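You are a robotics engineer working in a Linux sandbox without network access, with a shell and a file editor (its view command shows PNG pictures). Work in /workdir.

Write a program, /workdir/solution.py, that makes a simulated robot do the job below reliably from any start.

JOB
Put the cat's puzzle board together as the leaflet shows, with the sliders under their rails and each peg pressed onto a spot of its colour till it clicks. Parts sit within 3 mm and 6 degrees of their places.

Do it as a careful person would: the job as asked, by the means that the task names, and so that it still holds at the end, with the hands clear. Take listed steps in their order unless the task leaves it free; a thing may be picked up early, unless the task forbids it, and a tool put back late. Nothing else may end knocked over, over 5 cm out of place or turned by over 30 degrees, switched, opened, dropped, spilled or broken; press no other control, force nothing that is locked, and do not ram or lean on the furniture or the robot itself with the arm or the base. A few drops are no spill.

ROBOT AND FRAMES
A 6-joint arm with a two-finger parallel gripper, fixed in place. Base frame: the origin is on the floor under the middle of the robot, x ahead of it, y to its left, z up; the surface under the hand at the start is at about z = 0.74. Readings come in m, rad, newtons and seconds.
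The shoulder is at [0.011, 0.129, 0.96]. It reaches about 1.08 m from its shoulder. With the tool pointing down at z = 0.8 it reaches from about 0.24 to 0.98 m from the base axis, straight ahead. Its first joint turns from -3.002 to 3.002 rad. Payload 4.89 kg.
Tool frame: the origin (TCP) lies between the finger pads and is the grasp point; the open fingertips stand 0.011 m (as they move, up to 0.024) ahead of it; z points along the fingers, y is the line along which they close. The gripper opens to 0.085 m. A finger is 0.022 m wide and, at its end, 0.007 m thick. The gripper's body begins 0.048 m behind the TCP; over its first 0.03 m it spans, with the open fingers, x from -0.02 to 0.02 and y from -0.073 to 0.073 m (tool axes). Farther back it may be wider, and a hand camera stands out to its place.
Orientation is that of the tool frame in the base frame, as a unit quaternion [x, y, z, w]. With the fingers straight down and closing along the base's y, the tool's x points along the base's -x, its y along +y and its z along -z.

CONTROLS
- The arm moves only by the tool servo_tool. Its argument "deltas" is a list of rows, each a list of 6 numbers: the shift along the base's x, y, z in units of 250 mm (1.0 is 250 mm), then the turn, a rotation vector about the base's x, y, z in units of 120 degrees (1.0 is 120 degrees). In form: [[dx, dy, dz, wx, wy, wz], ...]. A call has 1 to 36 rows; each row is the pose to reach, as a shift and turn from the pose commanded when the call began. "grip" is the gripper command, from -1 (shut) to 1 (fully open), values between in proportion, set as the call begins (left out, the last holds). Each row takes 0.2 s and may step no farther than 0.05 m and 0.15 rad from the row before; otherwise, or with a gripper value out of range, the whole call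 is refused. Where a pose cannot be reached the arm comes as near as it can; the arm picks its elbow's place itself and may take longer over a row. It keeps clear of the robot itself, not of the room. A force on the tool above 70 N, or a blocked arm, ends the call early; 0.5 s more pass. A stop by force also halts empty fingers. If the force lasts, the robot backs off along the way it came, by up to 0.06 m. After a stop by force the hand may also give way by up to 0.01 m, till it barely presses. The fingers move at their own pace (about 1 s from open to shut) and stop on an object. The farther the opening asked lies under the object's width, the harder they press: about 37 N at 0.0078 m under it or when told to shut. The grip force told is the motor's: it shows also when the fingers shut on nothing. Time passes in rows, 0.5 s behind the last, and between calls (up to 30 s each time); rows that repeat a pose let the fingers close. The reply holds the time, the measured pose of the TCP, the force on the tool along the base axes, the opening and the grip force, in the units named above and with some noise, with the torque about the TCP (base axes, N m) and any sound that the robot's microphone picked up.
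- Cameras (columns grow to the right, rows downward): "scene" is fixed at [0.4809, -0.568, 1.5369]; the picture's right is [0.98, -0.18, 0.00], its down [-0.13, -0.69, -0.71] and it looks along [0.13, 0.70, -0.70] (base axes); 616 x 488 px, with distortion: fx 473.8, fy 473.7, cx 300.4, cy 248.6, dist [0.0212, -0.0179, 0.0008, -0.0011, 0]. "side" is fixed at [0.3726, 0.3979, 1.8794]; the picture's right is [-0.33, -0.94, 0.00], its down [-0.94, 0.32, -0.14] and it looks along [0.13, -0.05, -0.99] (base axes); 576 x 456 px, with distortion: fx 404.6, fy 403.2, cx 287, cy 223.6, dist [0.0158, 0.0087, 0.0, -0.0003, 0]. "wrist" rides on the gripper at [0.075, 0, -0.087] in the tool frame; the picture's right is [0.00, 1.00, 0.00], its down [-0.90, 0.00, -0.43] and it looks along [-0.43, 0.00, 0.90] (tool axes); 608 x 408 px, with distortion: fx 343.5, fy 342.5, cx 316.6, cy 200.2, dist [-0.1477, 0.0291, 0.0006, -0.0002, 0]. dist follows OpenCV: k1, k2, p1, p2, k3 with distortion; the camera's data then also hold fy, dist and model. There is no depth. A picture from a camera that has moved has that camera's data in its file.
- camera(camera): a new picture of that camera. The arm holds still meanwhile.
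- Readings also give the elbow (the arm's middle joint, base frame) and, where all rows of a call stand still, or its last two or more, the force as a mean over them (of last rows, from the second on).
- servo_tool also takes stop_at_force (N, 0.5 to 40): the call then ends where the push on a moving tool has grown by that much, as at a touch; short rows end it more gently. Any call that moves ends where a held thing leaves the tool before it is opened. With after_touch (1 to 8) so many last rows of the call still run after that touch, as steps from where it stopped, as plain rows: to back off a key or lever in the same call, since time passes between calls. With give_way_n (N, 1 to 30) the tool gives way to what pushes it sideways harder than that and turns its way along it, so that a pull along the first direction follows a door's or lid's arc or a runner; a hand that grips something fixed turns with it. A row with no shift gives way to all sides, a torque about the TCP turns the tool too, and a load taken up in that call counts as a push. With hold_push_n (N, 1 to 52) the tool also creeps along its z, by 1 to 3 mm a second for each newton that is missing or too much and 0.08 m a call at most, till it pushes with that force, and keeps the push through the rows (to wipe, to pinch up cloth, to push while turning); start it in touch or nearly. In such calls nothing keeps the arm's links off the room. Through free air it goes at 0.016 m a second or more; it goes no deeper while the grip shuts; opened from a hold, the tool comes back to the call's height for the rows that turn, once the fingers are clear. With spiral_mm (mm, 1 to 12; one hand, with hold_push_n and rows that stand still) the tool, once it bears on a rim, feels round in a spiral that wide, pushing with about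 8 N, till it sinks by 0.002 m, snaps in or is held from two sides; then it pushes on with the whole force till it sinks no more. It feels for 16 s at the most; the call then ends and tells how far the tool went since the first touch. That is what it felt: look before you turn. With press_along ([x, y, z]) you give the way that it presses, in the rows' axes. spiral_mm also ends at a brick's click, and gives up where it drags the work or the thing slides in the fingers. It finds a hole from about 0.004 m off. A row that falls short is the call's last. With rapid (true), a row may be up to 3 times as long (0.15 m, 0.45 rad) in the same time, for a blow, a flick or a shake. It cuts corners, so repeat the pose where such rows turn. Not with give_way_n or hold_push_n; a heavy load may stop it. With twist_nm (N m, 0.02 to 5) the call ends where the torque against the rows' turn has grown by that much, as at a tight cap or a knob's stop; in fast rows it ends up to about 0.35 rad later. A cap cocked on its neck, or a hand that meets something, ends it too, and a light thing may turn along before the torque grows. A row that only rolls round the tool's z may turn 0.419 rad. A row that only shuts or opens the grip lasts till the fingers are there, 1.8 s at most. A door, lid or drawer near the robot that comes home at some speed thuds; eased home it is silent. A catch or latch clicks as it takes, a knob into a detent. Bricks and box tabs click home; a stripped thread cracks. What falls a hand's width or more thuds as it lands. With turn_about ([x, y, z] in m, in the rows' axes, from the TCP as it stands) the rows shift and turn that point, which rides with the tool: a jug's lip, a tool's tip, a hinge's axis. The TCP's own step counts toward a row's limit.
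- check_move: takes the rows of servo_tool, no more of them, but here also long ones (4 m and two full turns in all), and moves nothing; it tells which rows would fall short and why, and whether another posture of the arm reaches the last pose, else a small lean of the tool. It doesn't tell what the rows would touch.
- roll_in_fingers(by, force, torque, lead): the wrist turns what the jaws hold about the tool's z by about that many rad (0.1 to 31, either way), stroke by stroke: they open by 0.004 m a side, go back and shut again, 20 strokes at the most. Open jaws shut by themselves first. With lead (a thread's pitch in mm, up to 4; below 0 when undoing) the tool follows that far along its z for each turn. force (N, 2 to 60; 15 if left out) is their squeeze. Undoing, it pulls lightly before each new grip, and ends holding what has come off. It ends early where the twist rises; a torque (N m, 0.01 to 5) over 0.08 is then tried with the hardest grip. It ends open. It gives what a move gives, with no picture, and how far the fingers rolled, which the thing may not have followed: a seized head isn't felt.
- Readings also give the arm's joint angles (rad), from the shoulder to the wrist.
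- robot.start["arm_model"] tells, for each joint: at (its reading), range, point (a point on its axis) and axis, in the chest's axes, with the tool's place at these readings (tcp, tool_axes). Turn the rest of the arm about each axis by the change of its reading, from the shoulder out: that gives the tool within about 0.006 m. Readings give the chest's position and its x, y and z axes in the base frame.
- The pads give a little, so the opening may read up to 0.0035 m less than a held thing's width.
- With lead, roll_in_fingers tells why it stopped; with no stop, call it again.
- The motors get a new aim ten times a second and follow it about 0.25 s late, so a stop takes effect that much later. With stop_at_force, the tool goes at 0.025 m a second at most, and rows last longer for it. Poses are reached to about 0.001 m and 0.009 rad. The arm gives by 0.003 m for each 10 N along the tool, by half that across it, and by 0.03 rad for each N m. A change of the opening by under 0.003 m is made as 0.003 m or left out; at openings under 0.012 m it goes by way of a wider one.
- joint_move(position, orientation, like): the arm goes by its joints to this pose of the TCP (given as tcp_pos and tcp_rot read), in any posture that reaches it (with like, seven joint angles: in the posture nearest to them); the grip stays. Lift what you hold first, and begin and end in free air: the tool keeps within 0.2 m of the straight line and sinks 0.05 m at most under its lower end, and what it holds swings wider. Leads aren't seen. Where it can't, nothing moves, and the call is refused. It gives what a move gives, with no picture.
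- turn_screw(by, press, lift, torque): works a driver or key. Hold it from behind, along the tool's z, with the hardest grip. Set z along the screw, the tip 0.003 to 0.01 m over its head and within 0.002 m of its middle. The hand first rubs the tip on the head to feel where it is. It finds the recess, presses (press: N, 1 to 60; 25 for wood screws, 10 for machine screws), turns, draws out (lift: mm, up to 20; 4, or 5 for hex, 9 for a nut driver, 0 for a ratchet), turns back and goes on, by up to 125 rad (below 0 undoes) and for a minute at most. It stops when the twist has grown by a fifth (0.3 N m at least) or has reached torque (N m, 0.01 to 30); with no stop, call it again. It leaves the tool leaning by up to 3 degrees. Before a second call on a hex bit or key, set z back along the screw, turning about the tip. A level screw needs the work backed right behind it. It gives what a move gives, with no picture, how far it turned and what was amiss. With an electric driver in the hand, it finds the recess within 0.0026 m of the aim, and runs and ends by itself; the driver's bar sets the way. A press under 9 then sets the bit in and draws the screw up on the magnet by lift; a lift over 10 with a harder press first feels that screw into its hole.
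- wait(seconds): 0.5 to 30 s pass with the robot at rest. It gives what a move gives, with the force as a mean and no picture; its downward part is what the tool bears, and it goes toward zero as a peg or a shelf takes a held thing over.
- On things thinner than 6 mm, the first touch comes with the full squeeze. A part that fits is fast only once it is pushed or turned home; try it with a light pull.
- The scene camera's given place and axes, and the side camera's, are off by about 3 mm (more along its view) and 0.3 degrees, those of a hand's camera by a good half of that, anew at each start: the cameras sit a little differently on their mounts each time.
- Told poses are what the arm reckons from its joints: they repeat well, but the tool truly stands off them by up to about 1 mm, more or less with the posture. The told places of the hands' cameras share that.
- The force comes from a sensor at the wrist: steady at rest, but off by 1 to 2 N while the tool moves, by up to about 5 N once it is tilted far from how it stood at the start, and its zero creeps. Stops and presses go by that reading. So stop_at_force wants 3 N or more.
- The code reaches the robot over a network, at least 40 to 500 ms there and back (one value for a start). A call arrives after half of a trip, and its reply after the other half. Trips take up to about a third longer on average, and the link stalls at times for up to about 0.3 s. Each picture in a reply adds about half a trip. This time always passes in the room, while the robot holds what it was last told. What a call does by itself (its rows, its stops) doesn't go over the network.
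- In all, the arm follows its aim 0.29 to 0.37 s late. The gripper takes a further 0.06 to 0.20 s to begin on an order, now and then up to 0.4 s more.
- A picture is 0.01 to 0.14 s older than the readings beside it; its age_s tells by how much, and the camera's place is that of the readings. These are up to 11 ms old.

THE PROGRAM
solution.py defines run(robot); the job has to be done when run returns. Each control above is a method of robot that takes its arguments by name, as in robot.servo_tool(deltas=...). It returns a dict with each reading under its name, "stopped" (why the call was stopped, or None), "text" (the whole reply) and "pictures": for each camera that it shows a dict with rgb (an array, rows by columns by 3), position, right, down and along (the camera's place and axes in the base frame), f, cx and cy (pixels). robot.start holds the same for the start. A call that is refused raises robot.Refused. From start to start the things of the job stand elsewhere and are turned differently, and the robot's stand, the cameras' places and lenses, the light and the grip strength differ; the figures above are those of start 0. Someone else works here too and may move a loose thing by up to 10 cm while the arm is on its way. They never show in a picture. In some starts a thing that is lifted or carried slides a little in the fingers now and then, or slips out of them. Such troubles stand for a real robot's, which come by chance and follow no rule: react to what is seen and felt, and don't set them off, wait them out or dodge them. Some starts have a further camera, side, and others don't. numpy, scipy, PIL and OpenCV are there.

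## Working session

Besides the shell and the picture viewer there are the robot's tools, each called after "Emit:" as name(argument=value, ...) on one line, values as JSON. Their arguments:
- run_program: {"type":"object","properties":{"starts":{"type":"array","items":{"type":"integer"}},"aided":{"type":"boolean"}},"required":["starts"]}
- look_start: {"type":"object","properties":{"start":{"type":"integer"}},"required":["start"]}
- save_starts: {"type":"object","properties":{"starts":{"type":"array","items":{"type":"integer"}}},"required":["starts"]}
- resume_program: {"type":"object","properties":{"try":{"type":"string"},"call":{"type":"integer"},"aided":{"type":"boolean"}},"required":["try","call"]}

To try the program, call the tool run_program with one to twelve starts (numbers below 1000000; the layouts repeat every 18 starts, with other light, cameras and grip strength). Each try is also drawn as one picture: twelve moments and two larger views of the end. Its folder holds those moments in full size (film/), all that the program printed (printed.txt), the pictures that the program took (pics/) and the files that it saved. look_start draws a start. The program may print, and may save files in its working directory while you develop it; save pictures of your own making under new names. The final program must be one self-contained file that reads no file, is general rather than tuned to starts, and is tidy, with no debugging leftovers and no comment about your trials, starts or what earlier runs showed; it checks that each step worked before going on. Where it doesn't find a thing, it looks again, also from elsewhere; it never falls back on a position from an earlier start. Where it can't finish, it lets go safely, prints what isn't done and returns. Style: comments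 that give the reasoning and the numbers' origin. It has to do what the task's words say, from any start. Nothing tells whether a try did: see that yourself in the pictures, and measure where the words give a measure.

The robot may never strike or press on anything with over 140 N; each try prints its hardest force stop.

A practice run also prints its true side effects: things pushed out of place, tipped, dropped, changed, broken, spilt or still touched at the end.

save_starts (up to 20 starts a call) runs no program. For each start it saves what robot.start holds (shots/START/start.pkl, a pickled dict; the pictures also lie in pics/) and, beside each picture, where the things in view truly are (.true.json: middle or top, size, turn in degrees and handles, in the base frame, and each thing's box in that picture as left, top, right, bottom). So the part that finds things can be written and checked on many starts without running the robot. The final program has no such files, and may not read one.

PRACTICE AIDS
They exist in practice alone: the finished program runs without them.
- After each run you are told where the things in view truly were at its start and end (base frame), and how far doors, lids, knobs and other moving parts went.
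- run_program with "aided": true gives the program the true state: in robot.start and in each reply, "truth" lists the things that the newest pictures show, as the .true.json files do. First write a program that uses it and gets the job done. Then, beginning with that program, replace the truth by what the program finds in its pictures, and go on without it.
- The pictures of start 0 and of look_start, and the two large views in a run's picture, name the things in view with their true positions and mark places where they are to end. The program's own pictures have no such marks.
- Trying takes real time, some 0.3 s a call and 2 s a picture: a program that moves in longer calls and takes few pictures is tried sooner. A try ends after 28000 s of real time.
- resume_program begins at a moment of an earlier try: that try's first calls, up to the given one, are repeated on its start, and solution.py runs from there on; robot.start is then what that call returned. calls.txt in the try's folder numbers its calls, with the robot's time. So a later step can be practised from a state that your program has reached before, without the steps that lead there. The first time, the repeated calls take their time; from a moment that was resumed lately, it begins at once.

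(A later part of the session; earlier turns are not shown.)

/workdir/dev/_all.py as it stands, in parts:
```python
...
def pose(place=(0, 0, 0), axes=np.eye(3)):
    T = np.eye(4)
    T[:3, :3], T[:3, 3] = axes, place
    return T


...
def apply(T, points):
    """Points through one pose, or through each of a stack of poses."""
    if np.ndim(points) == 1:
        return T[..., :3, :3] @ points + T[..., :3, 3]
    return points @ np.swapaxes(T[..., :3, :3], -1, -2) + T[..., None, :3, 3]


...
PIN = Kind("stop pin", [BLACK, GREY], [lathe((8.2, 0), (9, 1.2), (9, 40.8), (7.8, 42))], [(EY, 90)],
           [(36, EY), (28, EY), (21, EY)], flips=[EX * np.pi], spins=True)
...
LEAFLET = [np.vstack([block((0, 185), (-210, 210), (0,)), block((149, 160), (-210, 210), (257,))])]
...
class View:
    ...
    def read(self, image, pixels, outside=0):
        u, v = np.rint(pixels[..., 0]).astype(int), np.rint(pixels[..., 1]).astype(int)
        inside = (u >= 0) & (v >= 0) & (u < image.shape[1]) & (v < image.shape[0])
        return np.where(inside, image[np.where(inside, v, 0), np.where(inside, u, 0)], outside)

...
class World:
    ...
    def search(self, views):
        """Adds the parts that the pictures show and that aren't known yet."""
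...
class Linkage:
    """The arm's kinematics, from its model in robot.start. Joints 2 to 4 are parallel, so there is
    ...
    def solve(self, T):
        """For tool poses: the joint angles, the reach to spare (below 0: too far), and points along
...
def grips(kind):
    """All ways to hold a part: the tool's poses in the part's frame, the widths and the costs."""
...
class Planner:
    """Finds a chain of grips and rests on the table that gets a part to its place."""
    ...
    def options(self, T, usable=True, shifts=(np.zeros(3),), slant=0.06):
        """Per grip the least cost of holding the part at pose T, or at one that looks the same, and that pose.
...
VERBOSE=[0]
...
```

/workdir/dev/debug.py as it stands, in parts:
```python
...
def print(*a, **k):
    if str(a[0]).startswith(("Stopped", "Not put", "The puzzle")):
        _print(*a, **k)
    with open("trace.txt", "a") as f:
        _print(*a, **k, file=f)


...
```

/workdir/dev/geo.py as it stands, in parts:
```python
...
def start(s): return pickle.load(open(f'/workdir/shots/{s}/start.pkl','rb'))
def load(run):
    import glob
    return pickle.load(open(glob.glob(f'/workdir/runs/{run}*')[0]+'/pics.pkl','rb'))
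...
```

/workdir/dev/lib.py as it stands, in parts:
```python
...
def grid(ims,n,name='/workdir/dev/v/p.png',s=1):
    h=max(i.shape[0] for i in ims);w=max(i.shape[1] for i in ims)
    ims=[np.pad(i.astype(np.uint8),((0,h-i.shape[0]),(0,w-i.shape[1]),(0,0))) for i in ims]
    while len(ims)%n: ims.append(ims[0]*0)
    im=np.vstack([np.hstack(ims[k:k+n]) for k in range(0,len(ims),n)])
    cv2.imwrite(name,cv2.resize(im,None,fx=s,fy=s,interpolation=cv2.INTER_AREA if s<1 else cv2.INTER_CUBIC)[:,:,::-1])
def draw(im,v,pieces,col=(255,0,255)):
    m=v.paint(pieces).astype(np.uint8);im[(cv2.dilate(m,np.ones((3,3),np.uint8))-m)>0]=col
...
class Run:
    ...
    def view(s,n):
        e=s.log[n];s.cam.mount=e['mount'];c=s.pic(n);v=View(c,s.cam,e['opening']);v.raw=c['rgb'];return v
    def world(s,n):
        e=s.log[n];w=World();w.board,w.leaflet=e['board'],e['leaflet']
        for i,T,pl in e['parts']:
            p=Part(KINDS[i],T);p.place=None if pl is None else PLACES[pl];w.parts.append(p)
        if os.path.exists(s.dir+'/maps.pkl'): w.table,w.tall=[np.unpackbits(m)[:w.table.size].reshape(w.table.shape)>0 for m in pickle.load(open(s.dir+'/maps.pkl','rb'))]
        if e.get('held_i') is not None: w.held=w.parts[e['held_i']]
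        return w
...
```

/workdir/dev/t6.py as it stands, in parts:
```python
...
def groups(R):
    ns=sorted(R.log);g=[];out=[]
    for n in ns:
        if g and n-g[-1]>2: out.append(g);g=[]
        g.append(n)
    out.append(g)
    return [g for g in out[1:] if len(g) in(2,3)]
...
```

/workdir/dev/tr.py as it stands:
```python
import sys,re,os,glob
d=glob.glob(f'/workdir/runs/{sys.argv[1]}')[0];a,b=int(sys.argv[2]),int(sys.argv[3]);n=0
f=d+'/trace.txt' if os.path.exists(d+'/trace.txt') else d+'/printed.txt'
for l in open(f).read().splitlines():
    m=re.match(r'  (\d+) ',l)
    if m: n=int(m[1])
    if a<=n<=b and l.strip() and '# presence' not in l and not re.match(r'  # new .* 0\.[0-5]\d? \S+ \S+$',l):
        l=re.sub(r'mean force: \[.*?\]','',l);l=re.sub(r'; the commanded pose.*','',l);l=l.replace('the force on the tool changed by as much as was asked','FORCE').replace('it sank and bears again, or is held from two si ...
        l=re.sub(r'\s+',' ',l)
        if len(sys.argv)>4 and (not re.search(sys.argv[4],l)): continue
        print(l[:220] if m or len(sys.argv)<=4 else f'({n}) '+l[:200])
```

```bash
cd /workdir/dev; python tr.py 015_start27 270 440 | cut -c1-260
```

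```text
 270 t=471.9 rows 6 {saf: 7} p=[ 736.1 -168.1 769.3] F=[0.5, 0.3, 0.5] o=32.0/0.0 
 271 t=473.2 rows 1 {grip: -1.0} p=[ 736.1 -168.1 769.5] F=[0.2, 0.4, 1.0] o=21.6/41.8 
 272 t=474.4 rows 2 p=[ 736.2 -167.7 801.9] F=[0.3, 0.3, 0.7] o=21.6/42.4 
 273 t=477.1 rows 10 p=[837.9 32.9 839.2] F=[0.0, -0.2, 0.7] o=21.6/41.8 
 274 t=478.3 rows 2 p=[838.9 33.2 832.7] F=[0.5, -0.4, 0.2] o=21.6/41.3 
 275 picture
 # TRUE held teal peg d=[ -0.9 147.7 -39.2] in tool [142.3 39.5 39.2] tilt 1 for 0
 # board d=[0.1 0.2 0. ] r=[0. 0. 0.] 1.0 153.0
 # held d=[ 0.2 -0.4 0.1] r=[-0. -0. -0.] 1.0 -0.39 0.06 -0.11
 276 t=479.6 rows 1 p=[838.8 33.2 832.7] F=[0.5, -0.3, 0.1] o=21.6/41.6 
 277 t=482.4 rows 11 {saf: 18} p=[839.2 33.4 795.5] F=[0.6, 0.3, -2.7] o=21.6/42.0 row 11: FORCE
 # touch d=[ 0.6 -0.1 2.1] r=[ 0. -0. 0.]
 278 t=483.7 rows 3 {saf: 40} p=[839.1 33.7 793.2] F=[-4.1, 2.4, 17.9] o=21.6/42.0 heard: snap
 # pressed True d=[ 0.5 0.2 -0.2] r=[ 0. -0. 0.]
 279 t=485.5 rows 1 {grip: -0.21} p=[839.1 33.7 793.2] F=[0.2, 0.2, 0.7] o=33.2/0.0 
 280 t=486.7 rows 2 p=[838.5 32.8 808.5] F=[-0.2, 0.7, 0.3] o=33.2/0.1 
 281 t=487.6 rows 1 p=[838.7 34.4 818.1] F=[0.3, 0.0, 0.4] o=33.2/0.1 
 282 t=488.8 rows 2 p=[838.7 34.5 863.3] F=[-0.3, 0.0, 0.3] o=33.2/0.0 
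 283 t=490.5 rows 5 {grip: 1.0} p=[834.2 39. 881.6] F=[0.4, 0.2, 0.2] o=85.2/0.1 
 284 t=491.6 rows 2 p=[834.3 38.9 865.1] F=[0.4, 0.1, 0.2] o=85.2/0.1 
 285 picture
 286 t=495.7 rows 15 {grip: 1.0} p=[834.5 28.2 865.5] F=[-0.6, 0.3, 0.1] o=85.2/0.1 
 287 picture
 # board d=[-0.1 -0.4 0. ] r=[ 0. 0. -0.1] 0.99 576.0
== orange peg t=495.7 call 287 cost 6.6 w 59 tilt 22>5 last False at [968. -20. 752.]
 288 t=501.1 rows 13 {grip: 1.0} p=[934.2 6.4 855.5] F=[0.0, 0.2, -0.2] o=85.2/0.0 
 289 t=502.2 rows 2 p=[933.6 5.8 831.2] F=[0.1, -0.5, 1.0] o=85.2/0.0 
 290 picture
 # pick orange peg d=[-1. -0.2 -0. ] r=[ 0. -0. -0.]
 291 t=503.9 rows 1 {grip: 0.62} p=[933.6 5.8 831.2] F=[0.2, -0.3, 0.9] o=69.2/0.1 
 292 t=505.1 rows 1 p=[958.8 7.6 810.3] F=[0.1, -0.1, 1.1] o=69.2/0.0 
 293 t=507.7 rows 9 {saf: 7} p=[958.7 7.7 765.7] F=[0.0, -0.5, 0.6] o=69.2/0.1 
 294 t=509.6 rows 1 {grip: -1.0} p=[958.6 7.6 767. ] F=[0.0, -0.9, 2.8] o=57.6/39.2 
 295 t=510.8 rows 2 p=[958.4 7.6 819.5] F=[-0.1, 0.6, 0.3] o=19.6/1.1 row 2: the held thing left the tool
Setback: row 2: the held thing left the tool
 296 t=512.6 rows 5 p=[958.6 7.4 919.9] F=[-0.7, 0.0, 0.5] o=0.0/33.0 
 297 t=515.2 rows 9 {grip: 1.0} p=[804.4 28.3 942.1] F=[0.7, 0.1, 0.4] o=84.8/0.0 
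 298 picture
 299 t=519.0 rows 14 {grip: 1.0} p=[779.1 109.9 942.2] F=[0.3, 0.2, 0.7] o=84.8/0.0 
 300 picture
 301 t=522.6 rows 13 {grip: 1.0} p=[857.2 142.3 942. ] F=[0.1, -0.6, -0.1] o=84.8/0.0 
 302 picture
 # board d=[-0.4 -0. 0. ] r=[0. 0. 0.] 1.0 890.0
 # judge stop pin d=[ 0.4 -0.6 -0.4] r=[-0. 0. -0.] 0.71 -0.37
 # judge blue slider d=[ 1.5 -0. 0. ] r=[0. 0. 0.] 0.64 1.45
 # judge yellow slider d=[1.6 1.7 0. ] r=[0. 0. 0.] 0.85 1.64
 # judge red slider d=[ 1. -2.6 0. ] r=[0. 0. 0.] 0.73 0.98
 303 t=525.6 rows 7 {grip: 1.0} p=[951.2 63.8 942.1] F=[-0.3, -0.3, 0.0] o=84.8/0.1 
 304 picture
 305 t=529.3 rows 13 {grip: 1.0} p=[901.5 34.2 942.1] F=[0.2, 0.1, 0.5] o=84.8/0.1 
 306 picture
 307 t=533.1 rows 14 {grip: 1.0} p=[926.8 -47.1 941.8] F=[0.1, 0.3, 0.6] o=84.8/0.1 
 308 picture
 # gone stop pin at [952.8 32.8 749. ] tilt 90 0.99
 # new orange peg at [1010.2 -9.8 751.8] tilt 94 0.99 0.98 1.0
== orange peg t=533.1 call 308 cost 3.1 w 22 tilt 44>50 last False at [ 964. -201. 752.]
 309 t=540.3 rows 15 {grip: 1.0} p=[ 934. -128.8 856.6] F=[1.5, 0.5, 0.9] o=84.8/0.1 
 310 t=541.7 rows 3 p=[ 934. -128.5 817. ] F=[0.7, 0.7, 1.4] o=84.8/0.0 
 311 picture
 # pick orange peg d=[-0.2 0.2 -0. ] r=[ 0. -0. -0.1]
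 312 t=543.8 rows 1 {grip: -0.25} p=[ 934. -128.6 817.1] F=[0.8, 0.7, 1.3] o=31.6/0.0 
 313 t=545.0 rows 2 p=[ 953.4 -173.3 787.2] F=[1.2, 0.2, 1.0] o=31.6/0.0 
 314 t=546.7 rows 5 {saf: 7} p=[ 953.5 -173.3 766.7] F=[1.9, 0.5, 1.5] o=31.6/0.1 
 315 t=548.1 rows 1 {grip: -1.0} p=[ 953.5 -173.2 766.8] F=[1.8, 0.5, 1.5] o=21.3/42.3 
 316 t=549.2 rows 2 p=[ 953.3 -173.3 798.7] F=[1.0, 0.8, 0.5] o=21.3/41.7 
 317 t=554.4 rows 22 p=[ 820.5 -166.7 806.9] F=[1.1, 0.4, 0.8] o=21.3/41.6 
 318 t=557.6 rows 12 p=[ 723.3 -161.4 804.8] F=[0.9, 0.7, 0.9] o=21.3/41.8 
 319 t=558.7 rows 2 p=[ 723.2 -161.4 798.6] F=[0.7, 0.2, 1.3] o=21.3/41.9 
 320 picture
 # TRUE held orange peg d=[ 8.1 -149.1 -49.2] in tool [ -14.7 -125.1 94.1] tilt 94 for 0
 321 t=562.3 rows 8 {saf: 5} p=[ 723.6 -161.4 768.8] F=[0.3, 0.1, 2.2] o=21.3/42.2 row 8: FORCE
 # down d=[0.3 0.1 0.4] r=[-0. -0. 0.]
 322 t=563.7 rows 1 {grip: -0.22} p=[ 723.6 -161.3 768.7] F=[0.9, 0.0, 1.3] o=33.2/0.1 
 323 t=564.9 rows 2 p=[ 723.6 -161.4 793.8] F=[1.2, 0.9, 0.9] o=33.2/0.2 
== orange peg t=564.9 call 323 cost 0.1 w 21 tilt 0>0 last True at [ 738. -170. 740.]
 324 t=566.8 rows 3 p=[ 723.4 -161.6 863.3] F=[0.9, 0.6, 1.6] o=33.2/0.0 
 325 t=570.3 rows 14 {grip: 1.0} p=[ 737.9 -170. 871.2] F=[0.3, -0.1, 0.9] o=85.2/0.1 
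 326 t=571.5 rows 2 p=[ 737.6 -169.9 850.2] F=[0.2, 0.0, 1.2] o=85.2/0.1 
 327 picture
 # pick orange peg d=[-0.1 -0.8 -0. ] r=[0. 0. 0.]
 328 t=573.7 rows 1 {grip: -0.27} p=[ 737.7 -169.9 850.4] F=[-0.1, -0.1, 1.1] o=31.6/0.1 
 329 t=574.8 rows 1 p=[ 737.8 -171.3 823.5] F=[0.3, 0.3, 1.0] o=31.6/0.0 
 330 t=577.4 rows 9 {saf: 7} p=[ 738.2 -171.4 781. ] F=[-0.3, 0.8, 1.4] o=31.6/0.0 
 331 t=578.7 rows 1 {grip: -1.0} p=[ 738.1 -171.5 779.9] F=[-0.5, 0.5, 0.9] o=20.7/42.0 
 332 t=580.0 rows 2 p=[ 738. -171.5 811.8] F=[0.0, 0.6, -0.4] o=20.7/41.5 
 333 t=584.0 rows 12 p=[835.3 218.5 879.1] F=[0.3, 0.3, 0.3] o=20.7/41.6 
 334 t=585.4 rows 3 p=[835.3 218.6 843.5] F=[-0.1, -0.2, 0.3] o=20.7/41.7 
 335 picture
 # TRUE held orange peg d=[ -89.1 -537.3 -82.6] in tool [ 512.5 -184.2 82.6] tilt 94 for 0
 # board d=[0.2 0. 0. ] r=[ 0. 0. -0.1] 1.0 124.0
 # held d=[0.2 0.4 0.4] r=[-0. 0. 0.] 0.91 -0.44 0.05 -0.36
 336 t=587.6 rows 1 p=[836.2 217.9 842.5] F=[0.1, 0.0, 0.8] o=20.7/42.0 
 337 t=590.7 rows 11 {saf: 18} p=[836.6 218.4 803.7] F=[-0.3, 0.3, 3.4] o=21.3/42.1 heard: snap | row 11: FORCE
 # touch d=[0.6 0.6 0.2] r=[ 0. 0. -0.]
 338 t=592.0 rows 3 {saf: 40} p=[836.6 218.3 803.7] F=[-3.5, 1.2, 25.8] o=21.3/42.2 
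 # pressed True d=[0.6 0.5 0.2] r=[ 0. 0. -0.]
 339 t=594.2 rows 1 {grip: -0.22} p=[836.5 218.3 803.7] F=[0.4, 0.3, 0.2] o=33.2/0.1 
 340 t=595.4 rows 2 p=[835.9 217.7 815.6] F=[0.4, 0.1, -0.4] o=33.2/0.1 
 341 t=596.3 rows 1 p=[836.6 218.3 829.6] F=[-0.5, -0.1, 0.0] o=33.7/0.1 
 342 t=597.5 rows 2 p=[836.7 218.5 863.3] F=[0.3, 0.6, -0.2] o=33.2/0.1 
 343 t=598.9 rows 3 {grip: 1.0} p=[831.7 213. 900. ] F=[-0.1, 0.4, -0.5] o=85.2/0.0 
 344 t=600.0 rows 2 p=[831.9 212.8 877.7] F=[0.4, 0.2, 0.1] o=85.2/0.1 
 345 picture
 346 t=604.0 rows 15 {grip: 1.0} p=[831.7 223.2 877.1] F=[0.1, 0.3, -0.2] o=85.2/0.1 
 347 picture
 # board d=[0.1 0. 0. ] r=[0. 0. 0.1] 0.99 357.0
== orange peg t=604.0 call 347 cost 3.1 w 22 tilt 44>50 last False at [ 738. -348. 752.]
 348 t=609.5 rows 14 {grip: 1.0} p=[ 755.5 -272.2 856.6] F=[1.7, 1.7, 0.0] o=85.2/0.1 
 349 t=610.9 rows 3 p=[ 755.7 -272. 817.1] F=[1.7, 1.1, 0.6] o=85.2/0.1 
 350 picture
 # pick orange peg d=[ 0.5 1.4 -0. ] r=[-0. -0. -0.2]
 351 t=614.0 rows 1 {grip: -0.25} p=[ 755.7 -272. 817.2] F=[1.6, 1.4, 0.5] o=32.0/0.0 
 352 t=616.0 rows 2 p=[ 746. -317.2 788.5] F=[1.5, 0.9, 0.4] o=32.0/0.1 
 353 t=618.6 rows 5 {saf: 7} p=[ 745.3 -317.9 766.7] F=[1.8, 0.4, 0.9] o=32.0/0.0 
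 354 t=620.1 rows 1 {grip: -1.0} p=[ 745.3 -317.9 766.7] F=[1.7, 0.6, 0.8] o=21.6/42.0 
 355 t=621.3 rows 2 p=[ 745. -317.6 798.8] F=[1.9, 0.7, 0.2] o=21.6/41.8 
 356 t=626.4 rows 22 p=[ 746.5 -195.7 810.6] F=[0.4, 0.5, -0.6] o=21.6/41.5 
 357 t=627.6 rows 2 p=[ 747.5 -185. 808.3] F=[0.6, 0.7, -1.1] o=21.6/41.4 
 358 t=628.7 rows 2 p=[ 746.8 -183.9 798.5] F=[0.3, 0.8, 0.3] o=21.6/42.0 
 359 picture
 # TRUE held orange peg d=[-0.3 0.3 -0.4] in tool [-0. -0.2 0.5] tilt 1 for 0
 360 t=631.9 rows 8 {saf: 5} p=[ 746.3 -184.7 768.7] F=[0.4, 0.7, -0.1] o=21.6/42.1 row 8: FORCE
 # down d=[-0.2 -0.1 0.6] r=[-0. -0. 0.]
 361 t=633.2 rows 1 {grip: -0.21} p=[ 746.2 -184.8 768.7] F=[0.5, 0.3, 0.0] o=33.2/0.1 
 362 t=634.4 rows 2 p=[ 746. -184.3 794.1] F=[-0.1, 0.5, -0.6] o=33.2/0.0 
== orange peg t=634.4 call 362 cost 0.1 w 21 tilt 0>0 last True at [ 738. -170. 740.]
 363 t=636.3 rows 3 p=[ 745.9 -184.7 863.1] F=[0.7, 1.4, -0.7] o=33.2/0.1 
 364 t=639.0 rows 10 {grip: 1.0} p=[ 737.7 -170.4 876.5] F=[0.3, -0.3, 0.2] o=85.2/0.0 
 365 t=640.2 rows 2 p=[ 738.9 -169.9 850.2] F=[0.2, 0.5, 0.5] o=85.2/0.0 
 366 picture
 # pick orange peg d=[-1.3 -0.1 0. ] r=[ 0. 0. -0.]
 367 t=642.2 rows 1 {grip: -0.27} p=[ 738.9 -169.9 850.4] F=[0.1, 0.6, 0.4] o=30.8/0.0 
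 368 t=643.2 rows 1 p=[ 736.9 -170.7 823. ] F=[-0.3, 0.9, 0.4] o=30.8/0.1 
 369 t=645.8 rows 9 {saf: 7} p=[ 736.7 -170.1 780.6] F=[-0.2, 0.6, 0.2] o=30.8/0.1 
 370 t=647.3 rows 1 {grip: -1.0} p=[ 736.7 -170.1 780.5] F=[-0.2, 0.3, 0.3] o=20.7/41.8 
 371 t=648.5 rows 2 p=[ 736.2 -169.9 812.3] F=[0.1, 0.1, 0.3] o=20.7/41.6 
 372 t=651.5 rows 11 p=[837. 144.2 880. ] F=[0.1, 0.8, 0.0] o=20.7/41.6 
 373 t=652.9 rows 3 p=[836.7 144.2 843.8] F=[-0.1, 0.5, 0.1] o=20.7/41.6 
 374 picture
 # TRUE held orange peg d=[ 0.3 -1.2 -0.3] in tool [-1.2 -0.4 0.3] tilt 0 for 0
 # board d=[0. 0.3 0. ] r=[0. 0. 0.] 1.0 151.0
 # held d=[ 0.5 -0.6 0.5] r=[ 0. 0. -0.] 0.89 -0.77 0.12 -0.55
 375 t=654.2 rows 1 p=[836.2 144.9 842.6] F=[0.1, 0.1, 0.3] o=20.7/42.0 
 376 t=657.0 rows 11 {saf: 18} p=[837.3 145. 805.6] F=[2.3, 2.2, 0.4] o=20.4/41.6 heard: snap | row 11: FORCE
 # touch d=[0.9 0.3 1.6] r=[-0. 0. -0.]
 377 t=658.3 rows 3 {saf: 40} p=[837.3 145. 805.6] F=[-6.0, 2.1, 27.5] o=20.4/41.9 
 # pressed True d=[0.9 0.3 1.6] r=[-0. 0. -0.]
 378 t=660.5 rows 1 {grip: -0.24} p=[837.3 145. 805.5] F=[-0.5, 0.3, 0.7] o=32.5/0.0 
 379 t=661.7 rows 2 p=[836.3 144.4 816.7] F=[-0.3, 0.5, 0.1] o=32.5/0.0 
 380 t=662.6 rows 1 p=[837.2 145. 830.8] F=[-0.4, 0.2, -0.1] o=32.5/0.1 
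 381 t=663.9 rows 2 p=[837.4 145. 864.1] F=[-0.2, -0.3, 0.5] o=32.0/0.1 
 382 t=665.2 rows 3 {grip: 1.0} p=[832.8 149.9 898.6] F=[-0.1, 0.0, 0.1] o=85.2/0.0 
 383 t=666.4 rows 2 p=[832.2 148.7 877.3] F=[-0.3, -0.2, 1.2] o=85.2/0.0 
 384 picture
 385 t=670.4 rows 15 {grip: 1.0} p=[833.2 138.7 877.6] F=[0.1, 0.6, 0.1] o=85.2/0.1 
 386 picture
 # board d=[-0.1 -0.1 0. ] r=[ 0. 0. -0.1] 1.0 514.0
== upright t=670.4 call 386 cost 0.1 w 44 tilt 10>10 last False at [972. 91. 740.]
 387 t=676.2 rows 8 {grip: 1.0} p=[958.4 91.8 865.9] F=[0.1, -0.1, 0.9] o=85.2/0.1 
 388 picture
 # pick upright d=[-0.5 -0.2 -0. ] r=[0. 0. 0.4]
 389 t=677.9 rows 1 {grip: 0.27} p=[958.2 91.9 865.9] F=[0.2, 0.2, 1.0] o=54.1/0.1 
 390 t=678.9 rows 1 p=[970.4 91.1 847.8] F=[-0.5, 0.4, 0.4] o=54.1/0.1 
 391 t=681.8 rows 11 {saf: 7} p=[969.9 91.2 796.1] F=[-0.4, 0.2, 1.0] o=54.1/0.0 
 392 t=683.7 rows 1 {grip: -1.0} p=[970. 91.2 796.6] F=[-0.4, 0.0, 1.3] o=44.0/40.4 
 393 t=684.9 rows 2 p=[970.3 91.3 850.2] F=[0.2, 0.1, -0.3] o=44.0/41.0 
 394 t=687.6 rows 10 p=[ 735. -170.3 833.7] F=[-0.2, -0.2, 0.8] o=44.0/40.6 
 395 t=688.8 rows 2 p=[ 735.7 -170.2 826.5] F=[-0.2, 0.4, 0.1] o=44.0/40.2 
 396 picture
 # TRUE held upright d=[1.3 0.2 0.6] in tool [-1.4 0.2 -0.4] tilt 0 for 0
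 397 t=691.8 rows 14 {saf: 5} p=[ 735.7 -170.2 796.4] F=[-0.8, -0.5, 1.8] o=44.0/40.9 row 9: FORCE
 # down d=[-0.3 -0.2 -0.2] r=[0. 0. 0.]
 398 t=693.1 rows 1 {grip: 0.32} p=[ 735.7 -170.2 796.4] F=[-0.4, -0.3, 1.3] o=55.6/0.1 
 399 t=694.2 rows 2 p=[ 735.7 -170.2 821.3] F=[-0.3, 0.4, 0.3] o=55.6/0.0 
== orange peg t=694.2 call 399 cost 7.4 w 59 tilt 37>5 last False at [1010. -10. 752.]
 400 t=696.7 rows 2 p=[ 735.5 -169.8 864.9] F=[-0.3, 0.2, -0.1] o=55.6/0.1 
 401 t=699.4 rows 9 {grip: 1.0} p=[955.2 20.3 864.1] F=[-0.4, 0.2, 1.2] o=85.2/0.2 
 402 t=700.8 rows 3 p=[954.4 19.7 822.2] F=[-0.7, -0.3, 1.2] o=85.2/0.1 
 403 picture
 # pick orange peg d=[-0.9 -0.1 -0. ] r=[ 0. -0. -0.1]
 404 t=702.4 rows 1 {grip: 0.62} p=[954.4 19.7 822.5] F=[-0.8, 0.0, 1.3] o=69.2/0.1 
 405 t=703.6 rows 2 p=[995.7 19.1 784.7] F=[-0.8, 0.3, 0.9] o=69.2/0.0 
 406 t=705.1 rows 4 {saf: 7} p=[996.3 19.7 767.2] F=[-0.7, 0.2, 1.4] o=69.2/0.1 
 407 t=708.7 rows 1 {grip: -1.0} p=[995.4 17.7 772.8] F=[-4.2, -4.3, 11.7] o=0.0/8.1 
 408 t=711.2 rows 1 {grip: 0.62} p=[995.5 17.8 772.5] F=[0.5, 0.2, 0.6] o=69.2/0.1 
Setback: the jaws didnt get the orange peg
 409 t=713.0 rows 5 p=[995.5 19.4 867.1] F=[-0.6, 0.1, 1.0] o=69.2/0.0 
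 410 t=713.9 rows 1 p=[995.7 17.9 872.4] F=[-0.1, 0.7, 0.9] o=69.2/0.0 
 411 t=716.9 rows 11 {grip: 1.0} p=[809.7 140.1 942. ] F=[-0.1, 0.6, 0.5] o=85.2/0.1 
 412 picture
 413 t=720.7 rows 14 {grip: 1.0} p=[776.8 61.8 941.6] F=[-0.2, 0.3, 0.4] o=85.2/0.0 
 414 picture
 415 t=724.4 rows 13 {grip: 1.0} p=[852. 21.7 941.9] F=[-0.2, 0.4, 0.5] o=85.2/0.1 
 416 picture
 # board d=[-0.2 -0.1 0. ] r=[0. 0. 0.] 0.98 889.0
 # judge stop pin d=[ 0.3 -0.5 -0.3] r=[-0. 0. -0.] 0.75 -0.35
 # judge blue slider d=[1.1 3.6 0. ] r=[0. 0. 0.] 0.65 1.09
 # judge yellow slider d=[1.6 0. 0. ] r=[0. 0. 0.] 0.83 1.57
 # judge red slider d=[ 0.9 -0.1 0. ] r=[0. 0. 0.] 0.67 0.9
 417 t=727.4 rows 8 {grip: 1.0} p=[952.5 -40.4 941.9] F=[-0.2, -0.2, 0.7] o=85.2/0.0 
 418 picture
 419 t=731.1 rows 13 {grip: 1.0} p=[936.7 -3.6 942.3] F=[0.1, 0.2, -0.2] o=85.2/0.0 
 420 picture
 421 t=735.1 rows 14 {grip: 1.0} p=[950.5 73.6 942.2] F=[-0.5, 0.6, 0.1] o=85.2/0.1 
 422 picture
 # gone orange peg at [1009. -9.8 751.8] tilt 94 0.82
 423 t=738.1 rows 8 p=[ 897.4 68.9 1079.1] F=[0.5, -0.2, -0.3] o=85.2/0.0 
 424 t=741.5 rows 13 {grip: 1.0} p=[ 705.4 -127.7 1079.7] F=[0.4, 0.6, 0.5] o=85.2/0.0 
 425 picture
 426 t=744.5 rows 10 {grip: 1.0} p=[ 705.5 202.6 1080. ] F=[-0.6, 0.1, 0.8] o=85.2/0.0 
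 427 picture
 428 t=747.5 rows 10 {grip: 1.0} p=[ 705.4 531.9 1080.4] F=[0.0, 0.5, 0.4] o=85.2/0.1 
 429 picture
 430 t=749.5 rows 4 {grip: 1.0} p=[ 771.6 447.3 1079.5] F=[-0.3, 0.5, 0.1] o=85.2/0.1 
 431 picture
 432 t=752.1 rows 8 {grip: 1.0} p=[ 877.8 195.1 1080.1] F=[0.2, 0.1, 0.1] o=85.2/0.1 
 433 picture
 434 t=755.1 rows 10 {grip: 1.0} p=[ 891. -125.6 1079.7] F=[0.1, 0.8, 0.8] o=85.2/0.1 
 435 picture
Setback: no orange peg can be found
 436 t=756.9 rows 1 p=[ 891.1 -125.4 1079.7] F=[0.1, 0.7, 0.5] o=85.2/0.0 
 437 t=761.9 rows 21 {grip: 1.0} p=[825.4 20.8 942.1] F=[0.2, 0.2, 0.5] o=85.2/0.0 
 438 picture
 439 t=765.7 rows 14 {grip: 1.0} p=[773.3 87.9 942.5] F=[0.3, 0.0, 0.2] o=85.2/0.1 
 440 picture
```

```bash
cd /workdir/dev; python tr.py 015_start28 232 292 | cut -c1-260
```

```text
 232 t=401.5 rows 2 p=[ 769.1 -465.9 801.4] F=[0.5, 0.3, 0.0] o=22.0/42.9 
 233 t=405.6 rows 17 p=[ 633.9 -482. 804.4] F=[0.8, 0.8, 0.2] o=22.0/43.0 
 234 t=406.7 rows 2 p=[ 633.7 -481.8 799.9] F=[0.3, 0.7, 1.0] o=22.0/42.7 
 235 picture
 # TRUE held teal peg d=[162.3 502.8 0.6] in tool [240.8 470.3 -0.6] tilt 1 for 100
 236 t=409.2 rows 8 {saf: 5} p=[ 634.1 -481.8 769.4] F=[0.3, 0.0, 1.2] o=22.0/42.2 row 8: FORCE
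 # down d=[ 0.1 0.2 -0.1] r=[-0. 0. 0.]
 237 t=410.5 rows 1 {grip: -0.2} p=[ 634.1 -481.8 769.4] F=[0.2, 0.6, 0.4] o=34.6/0.1 
 238 t=411.6 rows 2 p=[ 634. -481.9 794.5] F=[0.7, 0.5, -0.1] o=34.6/0.0 
== teal peg t=411.6 call 238 cost 3.5 w 22 tilt 50>50 last False at [ 642. -490. 753.]
 239 t=414.3 rows 3 p=[ 633.7 -481.5 863.4] F=[0.5, 0.7, 0.4] o=34.6/0.0 
 240 t=417.8 rows 14 {grip: 1.0} p=[ 583.6 -432.2 866.1] F=[0.9, 0.4, 0.0] o=85.1/0.1 
 241 t=419.1 rows 3 p=[ 584.1 -431.8 810.1] F=[0.4, 0.7, 0.6] o=85.1/0.1 
 242 picture
 # pick teal peg d=[-3.1 -1.2 -0. ] r=[ 0.5 -0.5 -4. ]
 243 t=421.7 rows 1 {grip: -0.25} p=[ 584.1 -431.8 810.2] F=[0.5, 0.7, 0.3] o=31.5/0.1 
 244 t=422.9 rows 2 p=[ 618.9 -470.3 787.1] F=[0.2, 1.0, 0.4] o=31.5/0.1 
 245 t=424.6 rows 5 {saf: 7} p=[ 618.4 -471.1 766. ] F=[0.8, 0.6, 0.7] o=31.5/0.0 
 246 t=426.1 rows 1 {grip: -1.0} p=[ 618.6 -471. 765. ] F=[0.6, 0.3, 0.9] o=21.7/42.4 
 247 t=427.2 rows 2 p=[ 618.5 -470.9 796.7] F=[0.8, 0.6, -0.7] o=21.7/42.6 
 248 t=429.6 rows 21 p=[ 630.9 -471.8 809.9] F=[0.8, 1.5, 1.2] o=0.0/34.8 row 9: the held thing left the tool
Setback: row 9: the held thing left the tool
 249 t=431.3 rows 5 p=[ 631. -471.8 910.2] F=[1.1, 1.5, 0.5] o=0.0/34.0 
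 250 t=436.4 rows 22 {grip: 1.0} p=[758.8 -52.9 941.9] F=[0.0, 0.0, 0.5] o=85.1/0.2 
 251 t=437.3 rows 1 {grip: 1.0} p=[758.8 -53. 941.9] F=[0.1, 0.0, 0.2] o=85.1/0.1 
 252 picture
 253 t=441.0 rows 14 {grip: 1.0} p=[733.3 27.4 941.9] F=[0.4, 0.2, 0.5] o=85.1/0.1 
 254 picture
 255 t=444.4 rows 13 {grip: 1.0} p=[811.9 61.1 941.4] F=[0.3, 0.2, 0.4] o=85.1/0.1 
 256 picture
 # board d=[-0.4 -0.1 0. ] r=[0. 0. 0.] 1.0 943.0
 # judge blue slider d=[-1.1 0. 0. ] r=[0. 0. 0.] 0.71 -1.08
 # judge yellow slider d=[-0.5 0.1 0. ] r=[0. 0. 0.] 0.95 -0.48
 # judge red slider d=[-0.4 -0.1 0. ] r=[0. 0. 0.] 0.98 -0.4
 # judge stop pin d=[ 0.1 -0.3 0.1] r=[-0. 0. 0.] 0.69 0.06
 257 t=448.5 rows 14 {grip: 1.0} p=[ 651.5 -412.9 942.4] F=[0.4, 0.4, 0.6] o=85.1/0.0 
 258 picture
 259 t=452.1 rows 14 {grip: 1.0} p=[ 574.3 -445. 942.3] F=[0.6, 0.4, 0.2] o=85.1/0.0 
 260 picture
 261 t=455.5 rows 13 {grip: 1.0} p=[ 599.4 -526.6 941.4] F=[0.1, 0.7, 0.5] o=85.1/0.2 
 262 picture
 # new teal peg at [ 542. -443.1 752.9] tilt 100 0.9 0.97 1.0
== teal peg t=455.5 call 262 cost 5.4 w 22 tilt 50>50 last False at [ 542. -443. 753.]
 263 t=462.0 rows 15 {grip: 1.0} p=[ 588.8 -458.8 856.5] F=[0.7, 1.2, 0.7] o=85.1/0.0 
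 264 t=463.3 rows 3 p=[ 592.6 -462.8 809.9] F=[0.7, 1.2, 0.5] o=85.1/0.0 
 265 picture
 # pick teal peg d=[ 0.5 -0.1 -0. ] r=[ 0.1 -0. 0.5]
 266 t=465.3 rows 1 {grip: -0.25} p=[ 592.5 -462.7 809.9] F=[1.1, 1.6, 0.3] o=32.3/0.1 
 267 t=466.6 rows 3 p=[ 567.3 -456.8 787.7] F=[0.8, 0.9, 0.8] o=32.3/0.1 
 268 t=468.3 rows 5 {saf: 7} p=[ 567.9 -456. 765.1] F=[0.8, 1.2, 1.0] o=32.3/0.1 
 269 t=469.8 rows 1 {grip: -1.0} p=[ 567.9 -456.1 765.1] F=[0.8, 1.3, 1.6] o=21.7/42.9 
 270 t=470.9 rows 2 p=[ 567.8 -456.2 797.5] F=[0.9, 1.3, 0.2] o=21.7/42.1 
 271 t=476.0 rows 22 p=[ 613.9 -461.8 803.7] F=[0.5, 0.9, 0.3] o=21.7/42.6 
 272 t=477.1 rows 2 p=[ 614.7 -462.4 795.8] F=[0.8, 0.8, 0.5] o=21.7/43.0 
 273 picture
 # TRUE held teal peg d=[165.3 499.4 -5.9] in tool [ 156.3 470. -177.2] tilt 1 for 0
 274 t=480.1 rows 8 {saf: 5} p=[ 614.4 -462.3 766.3] F=[0.7, 0.8, 1.2] o=21.7/43.2 row 8: FORCE
 # down d=[ 0.4 -0.3 0.4] r=[-0. -0. -0.]
 275 t=481.4 rows 1 {grip: -0.21} p=[ 614.4 -462.3 766.2] F=[0.5, 0.7, 0.4] o=33.4/0.1 
 276 t=482.6 rows 2 p=[ 614.2 -462.3 790.7] F=[0.7, 0.6, -0.3] o=33.4/0.1 
== teal peg t=482.6 call 276 cost 0.3 w 22 tilt 0>0 last True at [ 626. -474. 740.]
 277 t=484.4 rows 3 p=[ 613.6 -461.9 863.6] F=[0.6, 0.9, 0.0] o=33.4/0.1 
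 278 t=487.9 rows 14 {grip: 1.0} p=[ 626. -473.6 870.6] F=[0.1, 0.8, 0.5] o=85.1/0.0 
 279 t=489.0 rows 2 p=[ 625.5 -474.3 842.4] F=[0.3, 0.5, 0.7] o=85.1/0.0 
 280 picture
 # pick teal peg d=[ 0.8 0.1 -0. ] r=[0. 0. 0.]
 281 t=490.9 rows 1 {grip: -0.25} p=[ 625.6 -474.1 842.5] F=[0.2, 0.4, 0.8] o=32.3/0.1 
 282 t=492.1 rows 2 p=[ 627.2 -473.7 798.3] F=[0.5, 0.7, 0.7] o=32.3/0.1 
 283 t=493.9 rows 6 {saf: 7} p=[ 626.4 -474.5 772.4] F=[0.5, 0.6, 0.8] o=32.3/0.0 
 284 t=495.4 rows 1 {grip: -1.0} p=[ 627.1 -473.6 772.5] F=[0.7, 0.6, 0.6] o=21.7/43.0 
 285 t=496.6 rows 2 p=[ 626.7 -473.6 804.5] F=[0.7, 0.6, 0.2] o=21.7/43.2 
 286 t=498.3 rows 13 p=[ 695.6 -296.6 829.4] F=[0.2, 0.3, 0.3] o=0.0/34.1 heard: thud | row 6: the held thing left the tool
Setback: row 6: the held thing left the tool
 287 t=500.0 rows 5 p=[ 695.4 -296.7 929.6] F=[0.3, 0.8, 0.2] o=0.0/34.5 heard: thud
 288 t=502.9 rows 11 {grip: 1.0} p=[763.4 58.7 941.9] F=[0.2, 0.5, 0.2] o=85.1/0.1 
 289 picture
 290 t=506.6 rows 14 {grip: 1.0} p=[730.4 -20.5 941.9] F=[0.6, 0.7, 0.1] o=85.1/0.0 
 291 picture
 292 t=510.1 rows 13 {grip: 1.0} p=[806. -59.4 942.5] F=[0.3, 0.7, 0.3] o=85.1/0.1 
```

```bash
cd /workdir/dev; cat > t13.py <<'E'
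import glob,re,numpy as np
for f in sorted(glob.glob('/workdir/runs/0*/trace.txt')):
    L=open(f).read().splitlines();kind=None;prev=None;grip_t=None;moves=0
    for i,l in enumerate(L):
        m=re.match(r'== (.*?) t=.*w (\d+) tilt (\S+) last (\w+)',l)
        if m: kind=m.group(1);info=m.groups()[1:]
        m=re.match(r'\s*(\d+) t=([\d.]+) rows (\d+) (.*?)p=\[(.*?)\]',l)
        if m:
            p=np.array(m.group(5).split(),float);t=float(m.group(2))
            if "'grip': -1.0" in l: grip_t=t
            if 'left the tool' in l:
                row=re.search(r'row (\d+)',l.split('o=')[1]).group(1)
                new=None
                for k in L[i:i+200]:
                    if k.startswith('=='): break
                    n=re.match(r'\s*# new (.*?) at \[(.*?)\] tilt (\d+) (\S+) (\S+)',k)
                    if n and n.group(1)==kind and float(n.group(4))>0.6: new=np.array(n.group(2).split(),float),n.group(3);break
                d=np.linalg.norm((p-prev)[:2])/max(int(row),1)
                print(f.split('/')[3],m.group(1),kind,info,'row',row,'/',m.group(3),'mm/row %.0f'%d,'z %.0f'%(p[2]-740),'dt %.1f'%(t-grip_t if grip_t else -1),'thud' in l,'->',None if new is None else (round(np.linalg.norm((new[0]-p)[:2])),new[1]))
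            prev=p
E
python t13.py
```

```text
009_start0 280 teal peg ('22', '0>0', 'True') row 7 / 15 mm/row 28 z 97 dt 3.6 False -> (51, '100')
009_start0 451 orange peg ('22', '44>50', 'False') row 13 / 22 mm/row 6 z 71 dt 4.8 False -> (60, '94')
009_start10 318 orange peg ('22', '44>50', 'False') row 1 / 21 mm/row 1 z 61 dt 2.2 False -> (74, '94')
009_start14 529 green drum ('44', '0>0', 'True') row 10 / 21 mm/row 18 z 109 dt 3.9 False -> None
009_start2 684 cover ('19', '10>10', 'True') row 5 / 13 mm/row 33 z 81 dt 2.7 False -> (81, '0')
010_start10 494 orange peg ('22', '4>4', 'False') row 2 / 2 mm/row 0 z 62 dt 1.6 False -> (23, '94')
010_start10 563 orange peg ('22', '4>4', 'False') row 8 / 15 mm/row 2 z 64 dt 3.6 False -> (60, '94')
010_start13 633 cup ('46', '0>0', 'True') row 7 / 11 mm/row 34 z 92 dt 85.5 False -> (131, '0')
010_start15 441 orange peg ('22', '44>50', 'False') row 8 / 8 mm/row 0 z 24 dt 11.4 False -> (35, '0')
010_start2 211 teal peg ('22', '6>0', 'False') row 10 / 11 mm/row 7 z 66 dt 3.7 False -> (22, '100')
010_start2 701 cup ('46', '0>0', 'True') row 4 / 14 mm/row 37 z 103 dt 126.1 False -> (138, '0')
010_start2 763 cover ('19', '10>10', 'True') row 5 / 13 mm/row 31 z 81 dt 2.7 False -> (86, '0')
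015_start22 447 upright ('44', '0>0', 'True') row 1 / 1 mm/row 5 z 120 dt 0.0 False -> None
015_start23 455 upright ('14', '0>0', 'True') row 7 / 7 mm/row 27 z 130 dt 3.0 False -> (93, '30')
015_start24 356 orange peg ('22', '44>50', 'False') row 13 / 22 mm/row 1 z 74 dt 4.8 False -> (49, '94')
015_start24 393 orange peg ('22', '44>50', 'False') row 18 / 21 mm/row 1 z 70 dt 5.9 False -> (40, '94')
015_start27 295 orange peg ('59', '22>5', 'False') row 2 / 2 mm/row 0 z 80 dt 1.2 False -> (55, '94')
015_start28 116 stop pin ('18', '0>0', 'True') row 10 / 10 mm/row 0 z 73 dt 10.9 False -> None
015_start28 248 teal peg ('22', '50>50', 'False') row 9 / 21 mm/row 1 z 70 dt 3.5 False -> (93, '100')
015_start28 286 teal peg ('22', '0>0', 'True') row 6 / 13 mm/row 32 z 89 dt 2.9 True -> None
015_start32 278 teal peg ('22', '0>0', 'True') row 6 / 12 mm/row 32 z 69 dt 3.5 False -> (131, '100')
015_start32 461 orange peg ('22', '44>50', 'False') row 2 / 2 mm/row 0 z 60 dt 1.6 False -> (50, '94')
```

```bash
cd /workdir/runs/015_start28; ls; ls film; cat printed.txt | tail -5; ls *.png
```

```text
calls.txt
film
film.png
log.pkl
maps.pkl
pics
printed.txt
solution.py
trace.txt
00_0s.png
01_53s.png
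02_77s.png
03_115s.png
04_171s.png
05_238s.png
06_296s.png
07_409s.png
08_564s.png
09_738s.png
10_819s.png
11_947s.png
Stopped: too many setbacks
Not put in: teal peg, orange peg, orange peg, orange peg, upright, upright, upright, purple drum, green drum, cup, cup, cover, cover
film.png
```

View /workdir/runs/015_start28/film/08_564s.png

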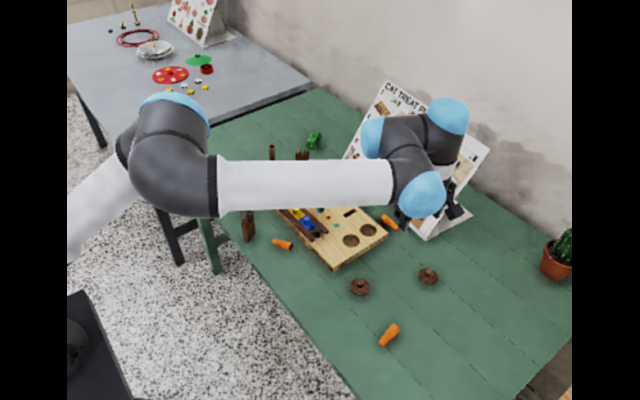

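```bash
cd /workdir/dev; cat > t14.py <<'E'
from lib import *
R=Run('015_start27');VERBOSE[0]=1
w=R.world(287)
for p in w.parts:
    if not p.place: print(p.kind.name,p.middle*1000,round(np.degrees(np.arctan2(p.pose[1,2],p.pose[0,2]))))
st=pickle.load(open('/workdir/shots/9/start.pkl','rb'))
L=Linkage(st)
part=min(w.parts,key=lambda p:np.linalg.norm(p.middle-[.968,.008,.75]))
for wo in ([],[p for p in w.parts if p.kind is PIN and not p.place]):
    P=Planner(L,w,part,without=wo)
    here,fr=P.options(part.pose,slant=0.5)
    tot=here+P.own_costs
    for k in np.argsort(tot)[:8]:
        T=fr[k]@P.grips[k]
        print(round(tot[k],2),round(here[k],2),P.widths[k],'tilt',round(np.degrees(np.arccos(-T[2,2]))),T[:3,3],L.solve(T)[1])
    print()
ims=[]
for n in (290,403,420,422):
    v=R.view(n);im=v.raw.copy();ww=R.world(n);draw(im,v,[apply(ww.leaflet,LEAFLET[0])]);
    for p in ww.parts:
        if not p.place: draw(im,v,p.pieces,(0,255,255))
    ims.append(im)
grid(ims,2)
E
python t14.py
```

```text
cover [653.696  86.403 754.9  ] 74
cover [ 834.523 -238.815  754.9  ] 41
upright [972.399  90.921 782.5  ] 0
upright [764.948 321.507 782.5  ] 0
upright [970.926 280.36  782.5  ] 0
cup [947.712 345.444 758.   ] 0
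cup [668.148 220.674 758.   ] -60
green drum [666.334 382.772 759.054] 0
purple drum [692.975 542.636 759.054] 0
orange peg [ 742.572 -314.898  749.787] 78
orange peg [ 953.575 -173.835  749.787] 112
orange peg [966.282   8.388 749.787] 93
stop pin [953.175  11.797 749.   ] -89
1.59 0.54 0.059000000000000004 tilt 22 [0.96  0.008 0.766] 0.11139569328675225
1.6 0.55 0.059000000000000004 tilt 27 [0.958 0.008 0.765] 0.12888446504688023
1.6 0.55 0.058 tilt 27 [0.958 0.008 0.765] 0.12869987379229497
1.63 0.58 0.058 tilt 17 [0.961 0.008 0.767] 0.09270246612384869
1.68 0.63 0.059000000000000004 tilt 27 [0.958 0.008 0.765] 0.12840417786535252
1.69 0.64 0.059000000000000004 tilt 22 [0.96  0.008 0.766] 0.11139569328675225
1.7 0.65 0.059000000000000004 tilt 22 [0.96  0.008 0.766] 0.11140371589154097
1.71 0.66 0.058 tilt 27 [0.958 0.008 0.765] 0.12869987379229497

1.59 0.54 0.059000000000000004 tilt 22 [0.96  0.008 0.766] 0.11139569328675225
1.6 0.55 0.059000000000000004 tilt 27 [0.958 0.008 0.765] 0.12888446504688023
1.6 0.55 0.058 tilt 27 [0.958 0.008 0.765] 0.12869987379229497
1.63 0.58 0.058 tilt 17 [0.961 0.008 0.767] 0.09270246612384869
1.68 0.63 0.059000000000000004 tilt 27 [0.958 0.008 0.765] 0.12840417786535252
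1.69 0.64 0.059000000000000004 tilt 22 [0.96  0.008 0.766] 0.11139569328675225
1.7 0.65 0.059000000000000004 tilt 22 [0.96  0.008 0.766] 0.11140371589154097
1.71 0.66 0.058 tilt 27 [0.958 0.008 0.765] 0.12869987379229497
```

View /workdir/dev/v/p.png

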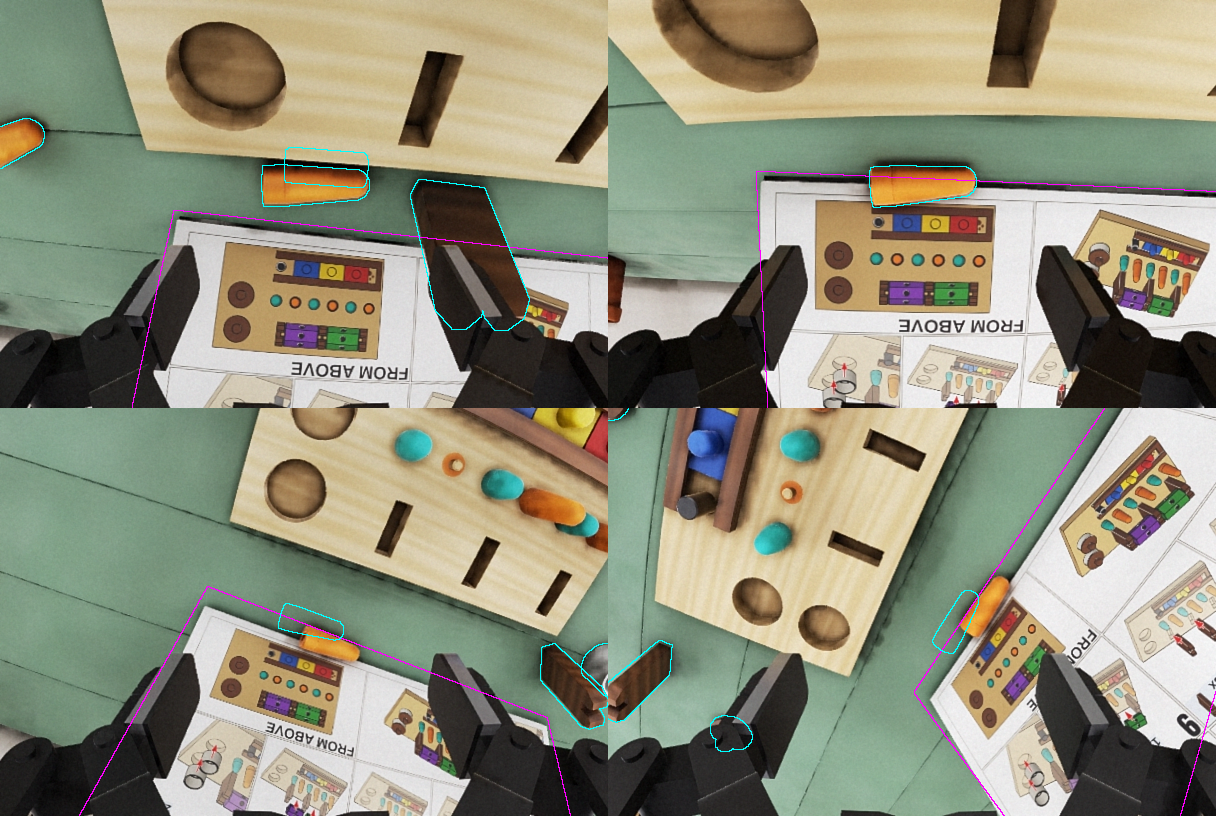

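```bash
cd /workdir; cat > solution.py <<'E'
import numpy as np
W, STEP = 0.0, 0.04
def run(robot):
    def go(rows, **k):
        r = robot.servo_tool(deltas=[[x/.25, y/.25, z/.25, 0, 0, 0] for x, y, z in rows], **k)
        print(r["time"], r["tcp_pos"], r["opening"], r["finger_force"], r["stopped"], r.get("heard"))
        return r
    go([(0, 0, 0)], grip=2 * W / 0.085 - 1)
    go([(0, 0, .016), (0, 0, .032)])
    n = int(0.2 / STEP)
    r = go([(.07 * (k + 1) / n, .18 * (k + 1) / n, .025 * (k + 1) / n) for k in range(n)] + [(.07, .18, .025)] * 10)
    robot.wait(seconds=3)
    robot.camera(camera="scene")
E
sed -i 's/^W, STEP = .*/W, STEP = 0.0185, 0.04/' solution.py
```

```text
(no output)
```

Emit:
resume_program(try="015_start28", call=283, aided=true)

```text
start 28: the program ran to its end; ended at 502 s after 5 calls; force stops 0; side effects: none; picture: runs/016_start28/film.png
truly, at the start (base frame, m): puzzle board middle [0.79, 0.0, 0.758], turned -90.0 degrees; red slider middle [0.833, -0.507, 0.753], turned -101.0 degrees; yellow slider middle [0.615, -0.212, 0.753], turned -72.0 degrees; blue slider middle [1.039, -0.406, 0.753], turned -120.0 degrees; stop pin middle [0.819, -0.201, 0.761], turned -172.0 degrees; notched upright middle [0.581, 0.077, 0.782], turned -59.0 degrees; notched upright middle [0.868, 0.221, 0.782], turned -129.0 degrees; notched upright middle [0.804, 0.301, 0.782], turned -36.0 degrees; green treat drum middle [0.988, 0.317, 0.759], turned 35.0 degrees; purple treat drum middle [0.725, 0.226, 0.759], turned -20.0 degrees; treat cup middle [0.62, 0.163, 0.758], turned -177.0 degrees; cup cover middle [0.879, -0.319, 0.755], turned 15.0 degrees; treat cup middle [0.625, 0.347, 0.758], turned -27.0 degrees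; cup cover middle [0.716, -0.238, 0.755], turned -89.0 degrees; tall orange peg middle [0.931, -0.127, 0.75], turned -86.0 degrees; short teal peg middle [0.605, -0.125, 0.75], turned -124.0 degrees
truly, at the end (base frame, m): puzzle board middle [0.79, 0.001, 0.758], turned -90.0 degrees; red slider middle [0.726, 0.104, 0.777], turned -90.0 degrees; yellow slider middle [0.725, 0.054, 0.777], turned -90.0 degrees; blue slider middle [0.726, 0.003, 0.777], turned -90.0 degrees; stop pin middle [0.726, -0.048, 0.768], turned -156.0 degrees; notched upright middle [0.581, 0.077, 0.782], turned -59.0 degrees; notched upright middle [0.868, 0.221, 0.782], turned -129.0 degrees; notched upright middle [0.804, 0.301, 0.782], turned -36.0 degrees; green treat drum middle [0.988, 0.317, 0.759], turned 35.0 degrees; purple treat drum middle [0.725, 0.226, 0.759], turned -20.0 degrees; treat cup middle [0.62, 0.163, 0.758], turned -177.0 degrees; cup cover middle [0.879, -0.319, 0.755], turned 15.0 degrees; treat cup middle [0.625, 0.347, 0.758], turned -27.0 degrees; cup cover middle [0.716, -0.238, 0.755], turned -89.0 degrees; tall orange peg middle [0.931, -0.127, 0.75], turned -86.0 degrees; short teal peg middle [0.792, 0.025, 0.781], turned 10.0 degrees
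495.9 [0.6264, -0.4743, 0.7725] 0.0217 21.2 None None
497.0 [0.6262, -0.4742, 0.8042] 0.0217 20.4 None None
498.5 [0.6875, -0.3175, 0.8261] 0.0179 0.0 stopped in row 5: the held thing left the tool; the commanded pose is now the measured one None
```

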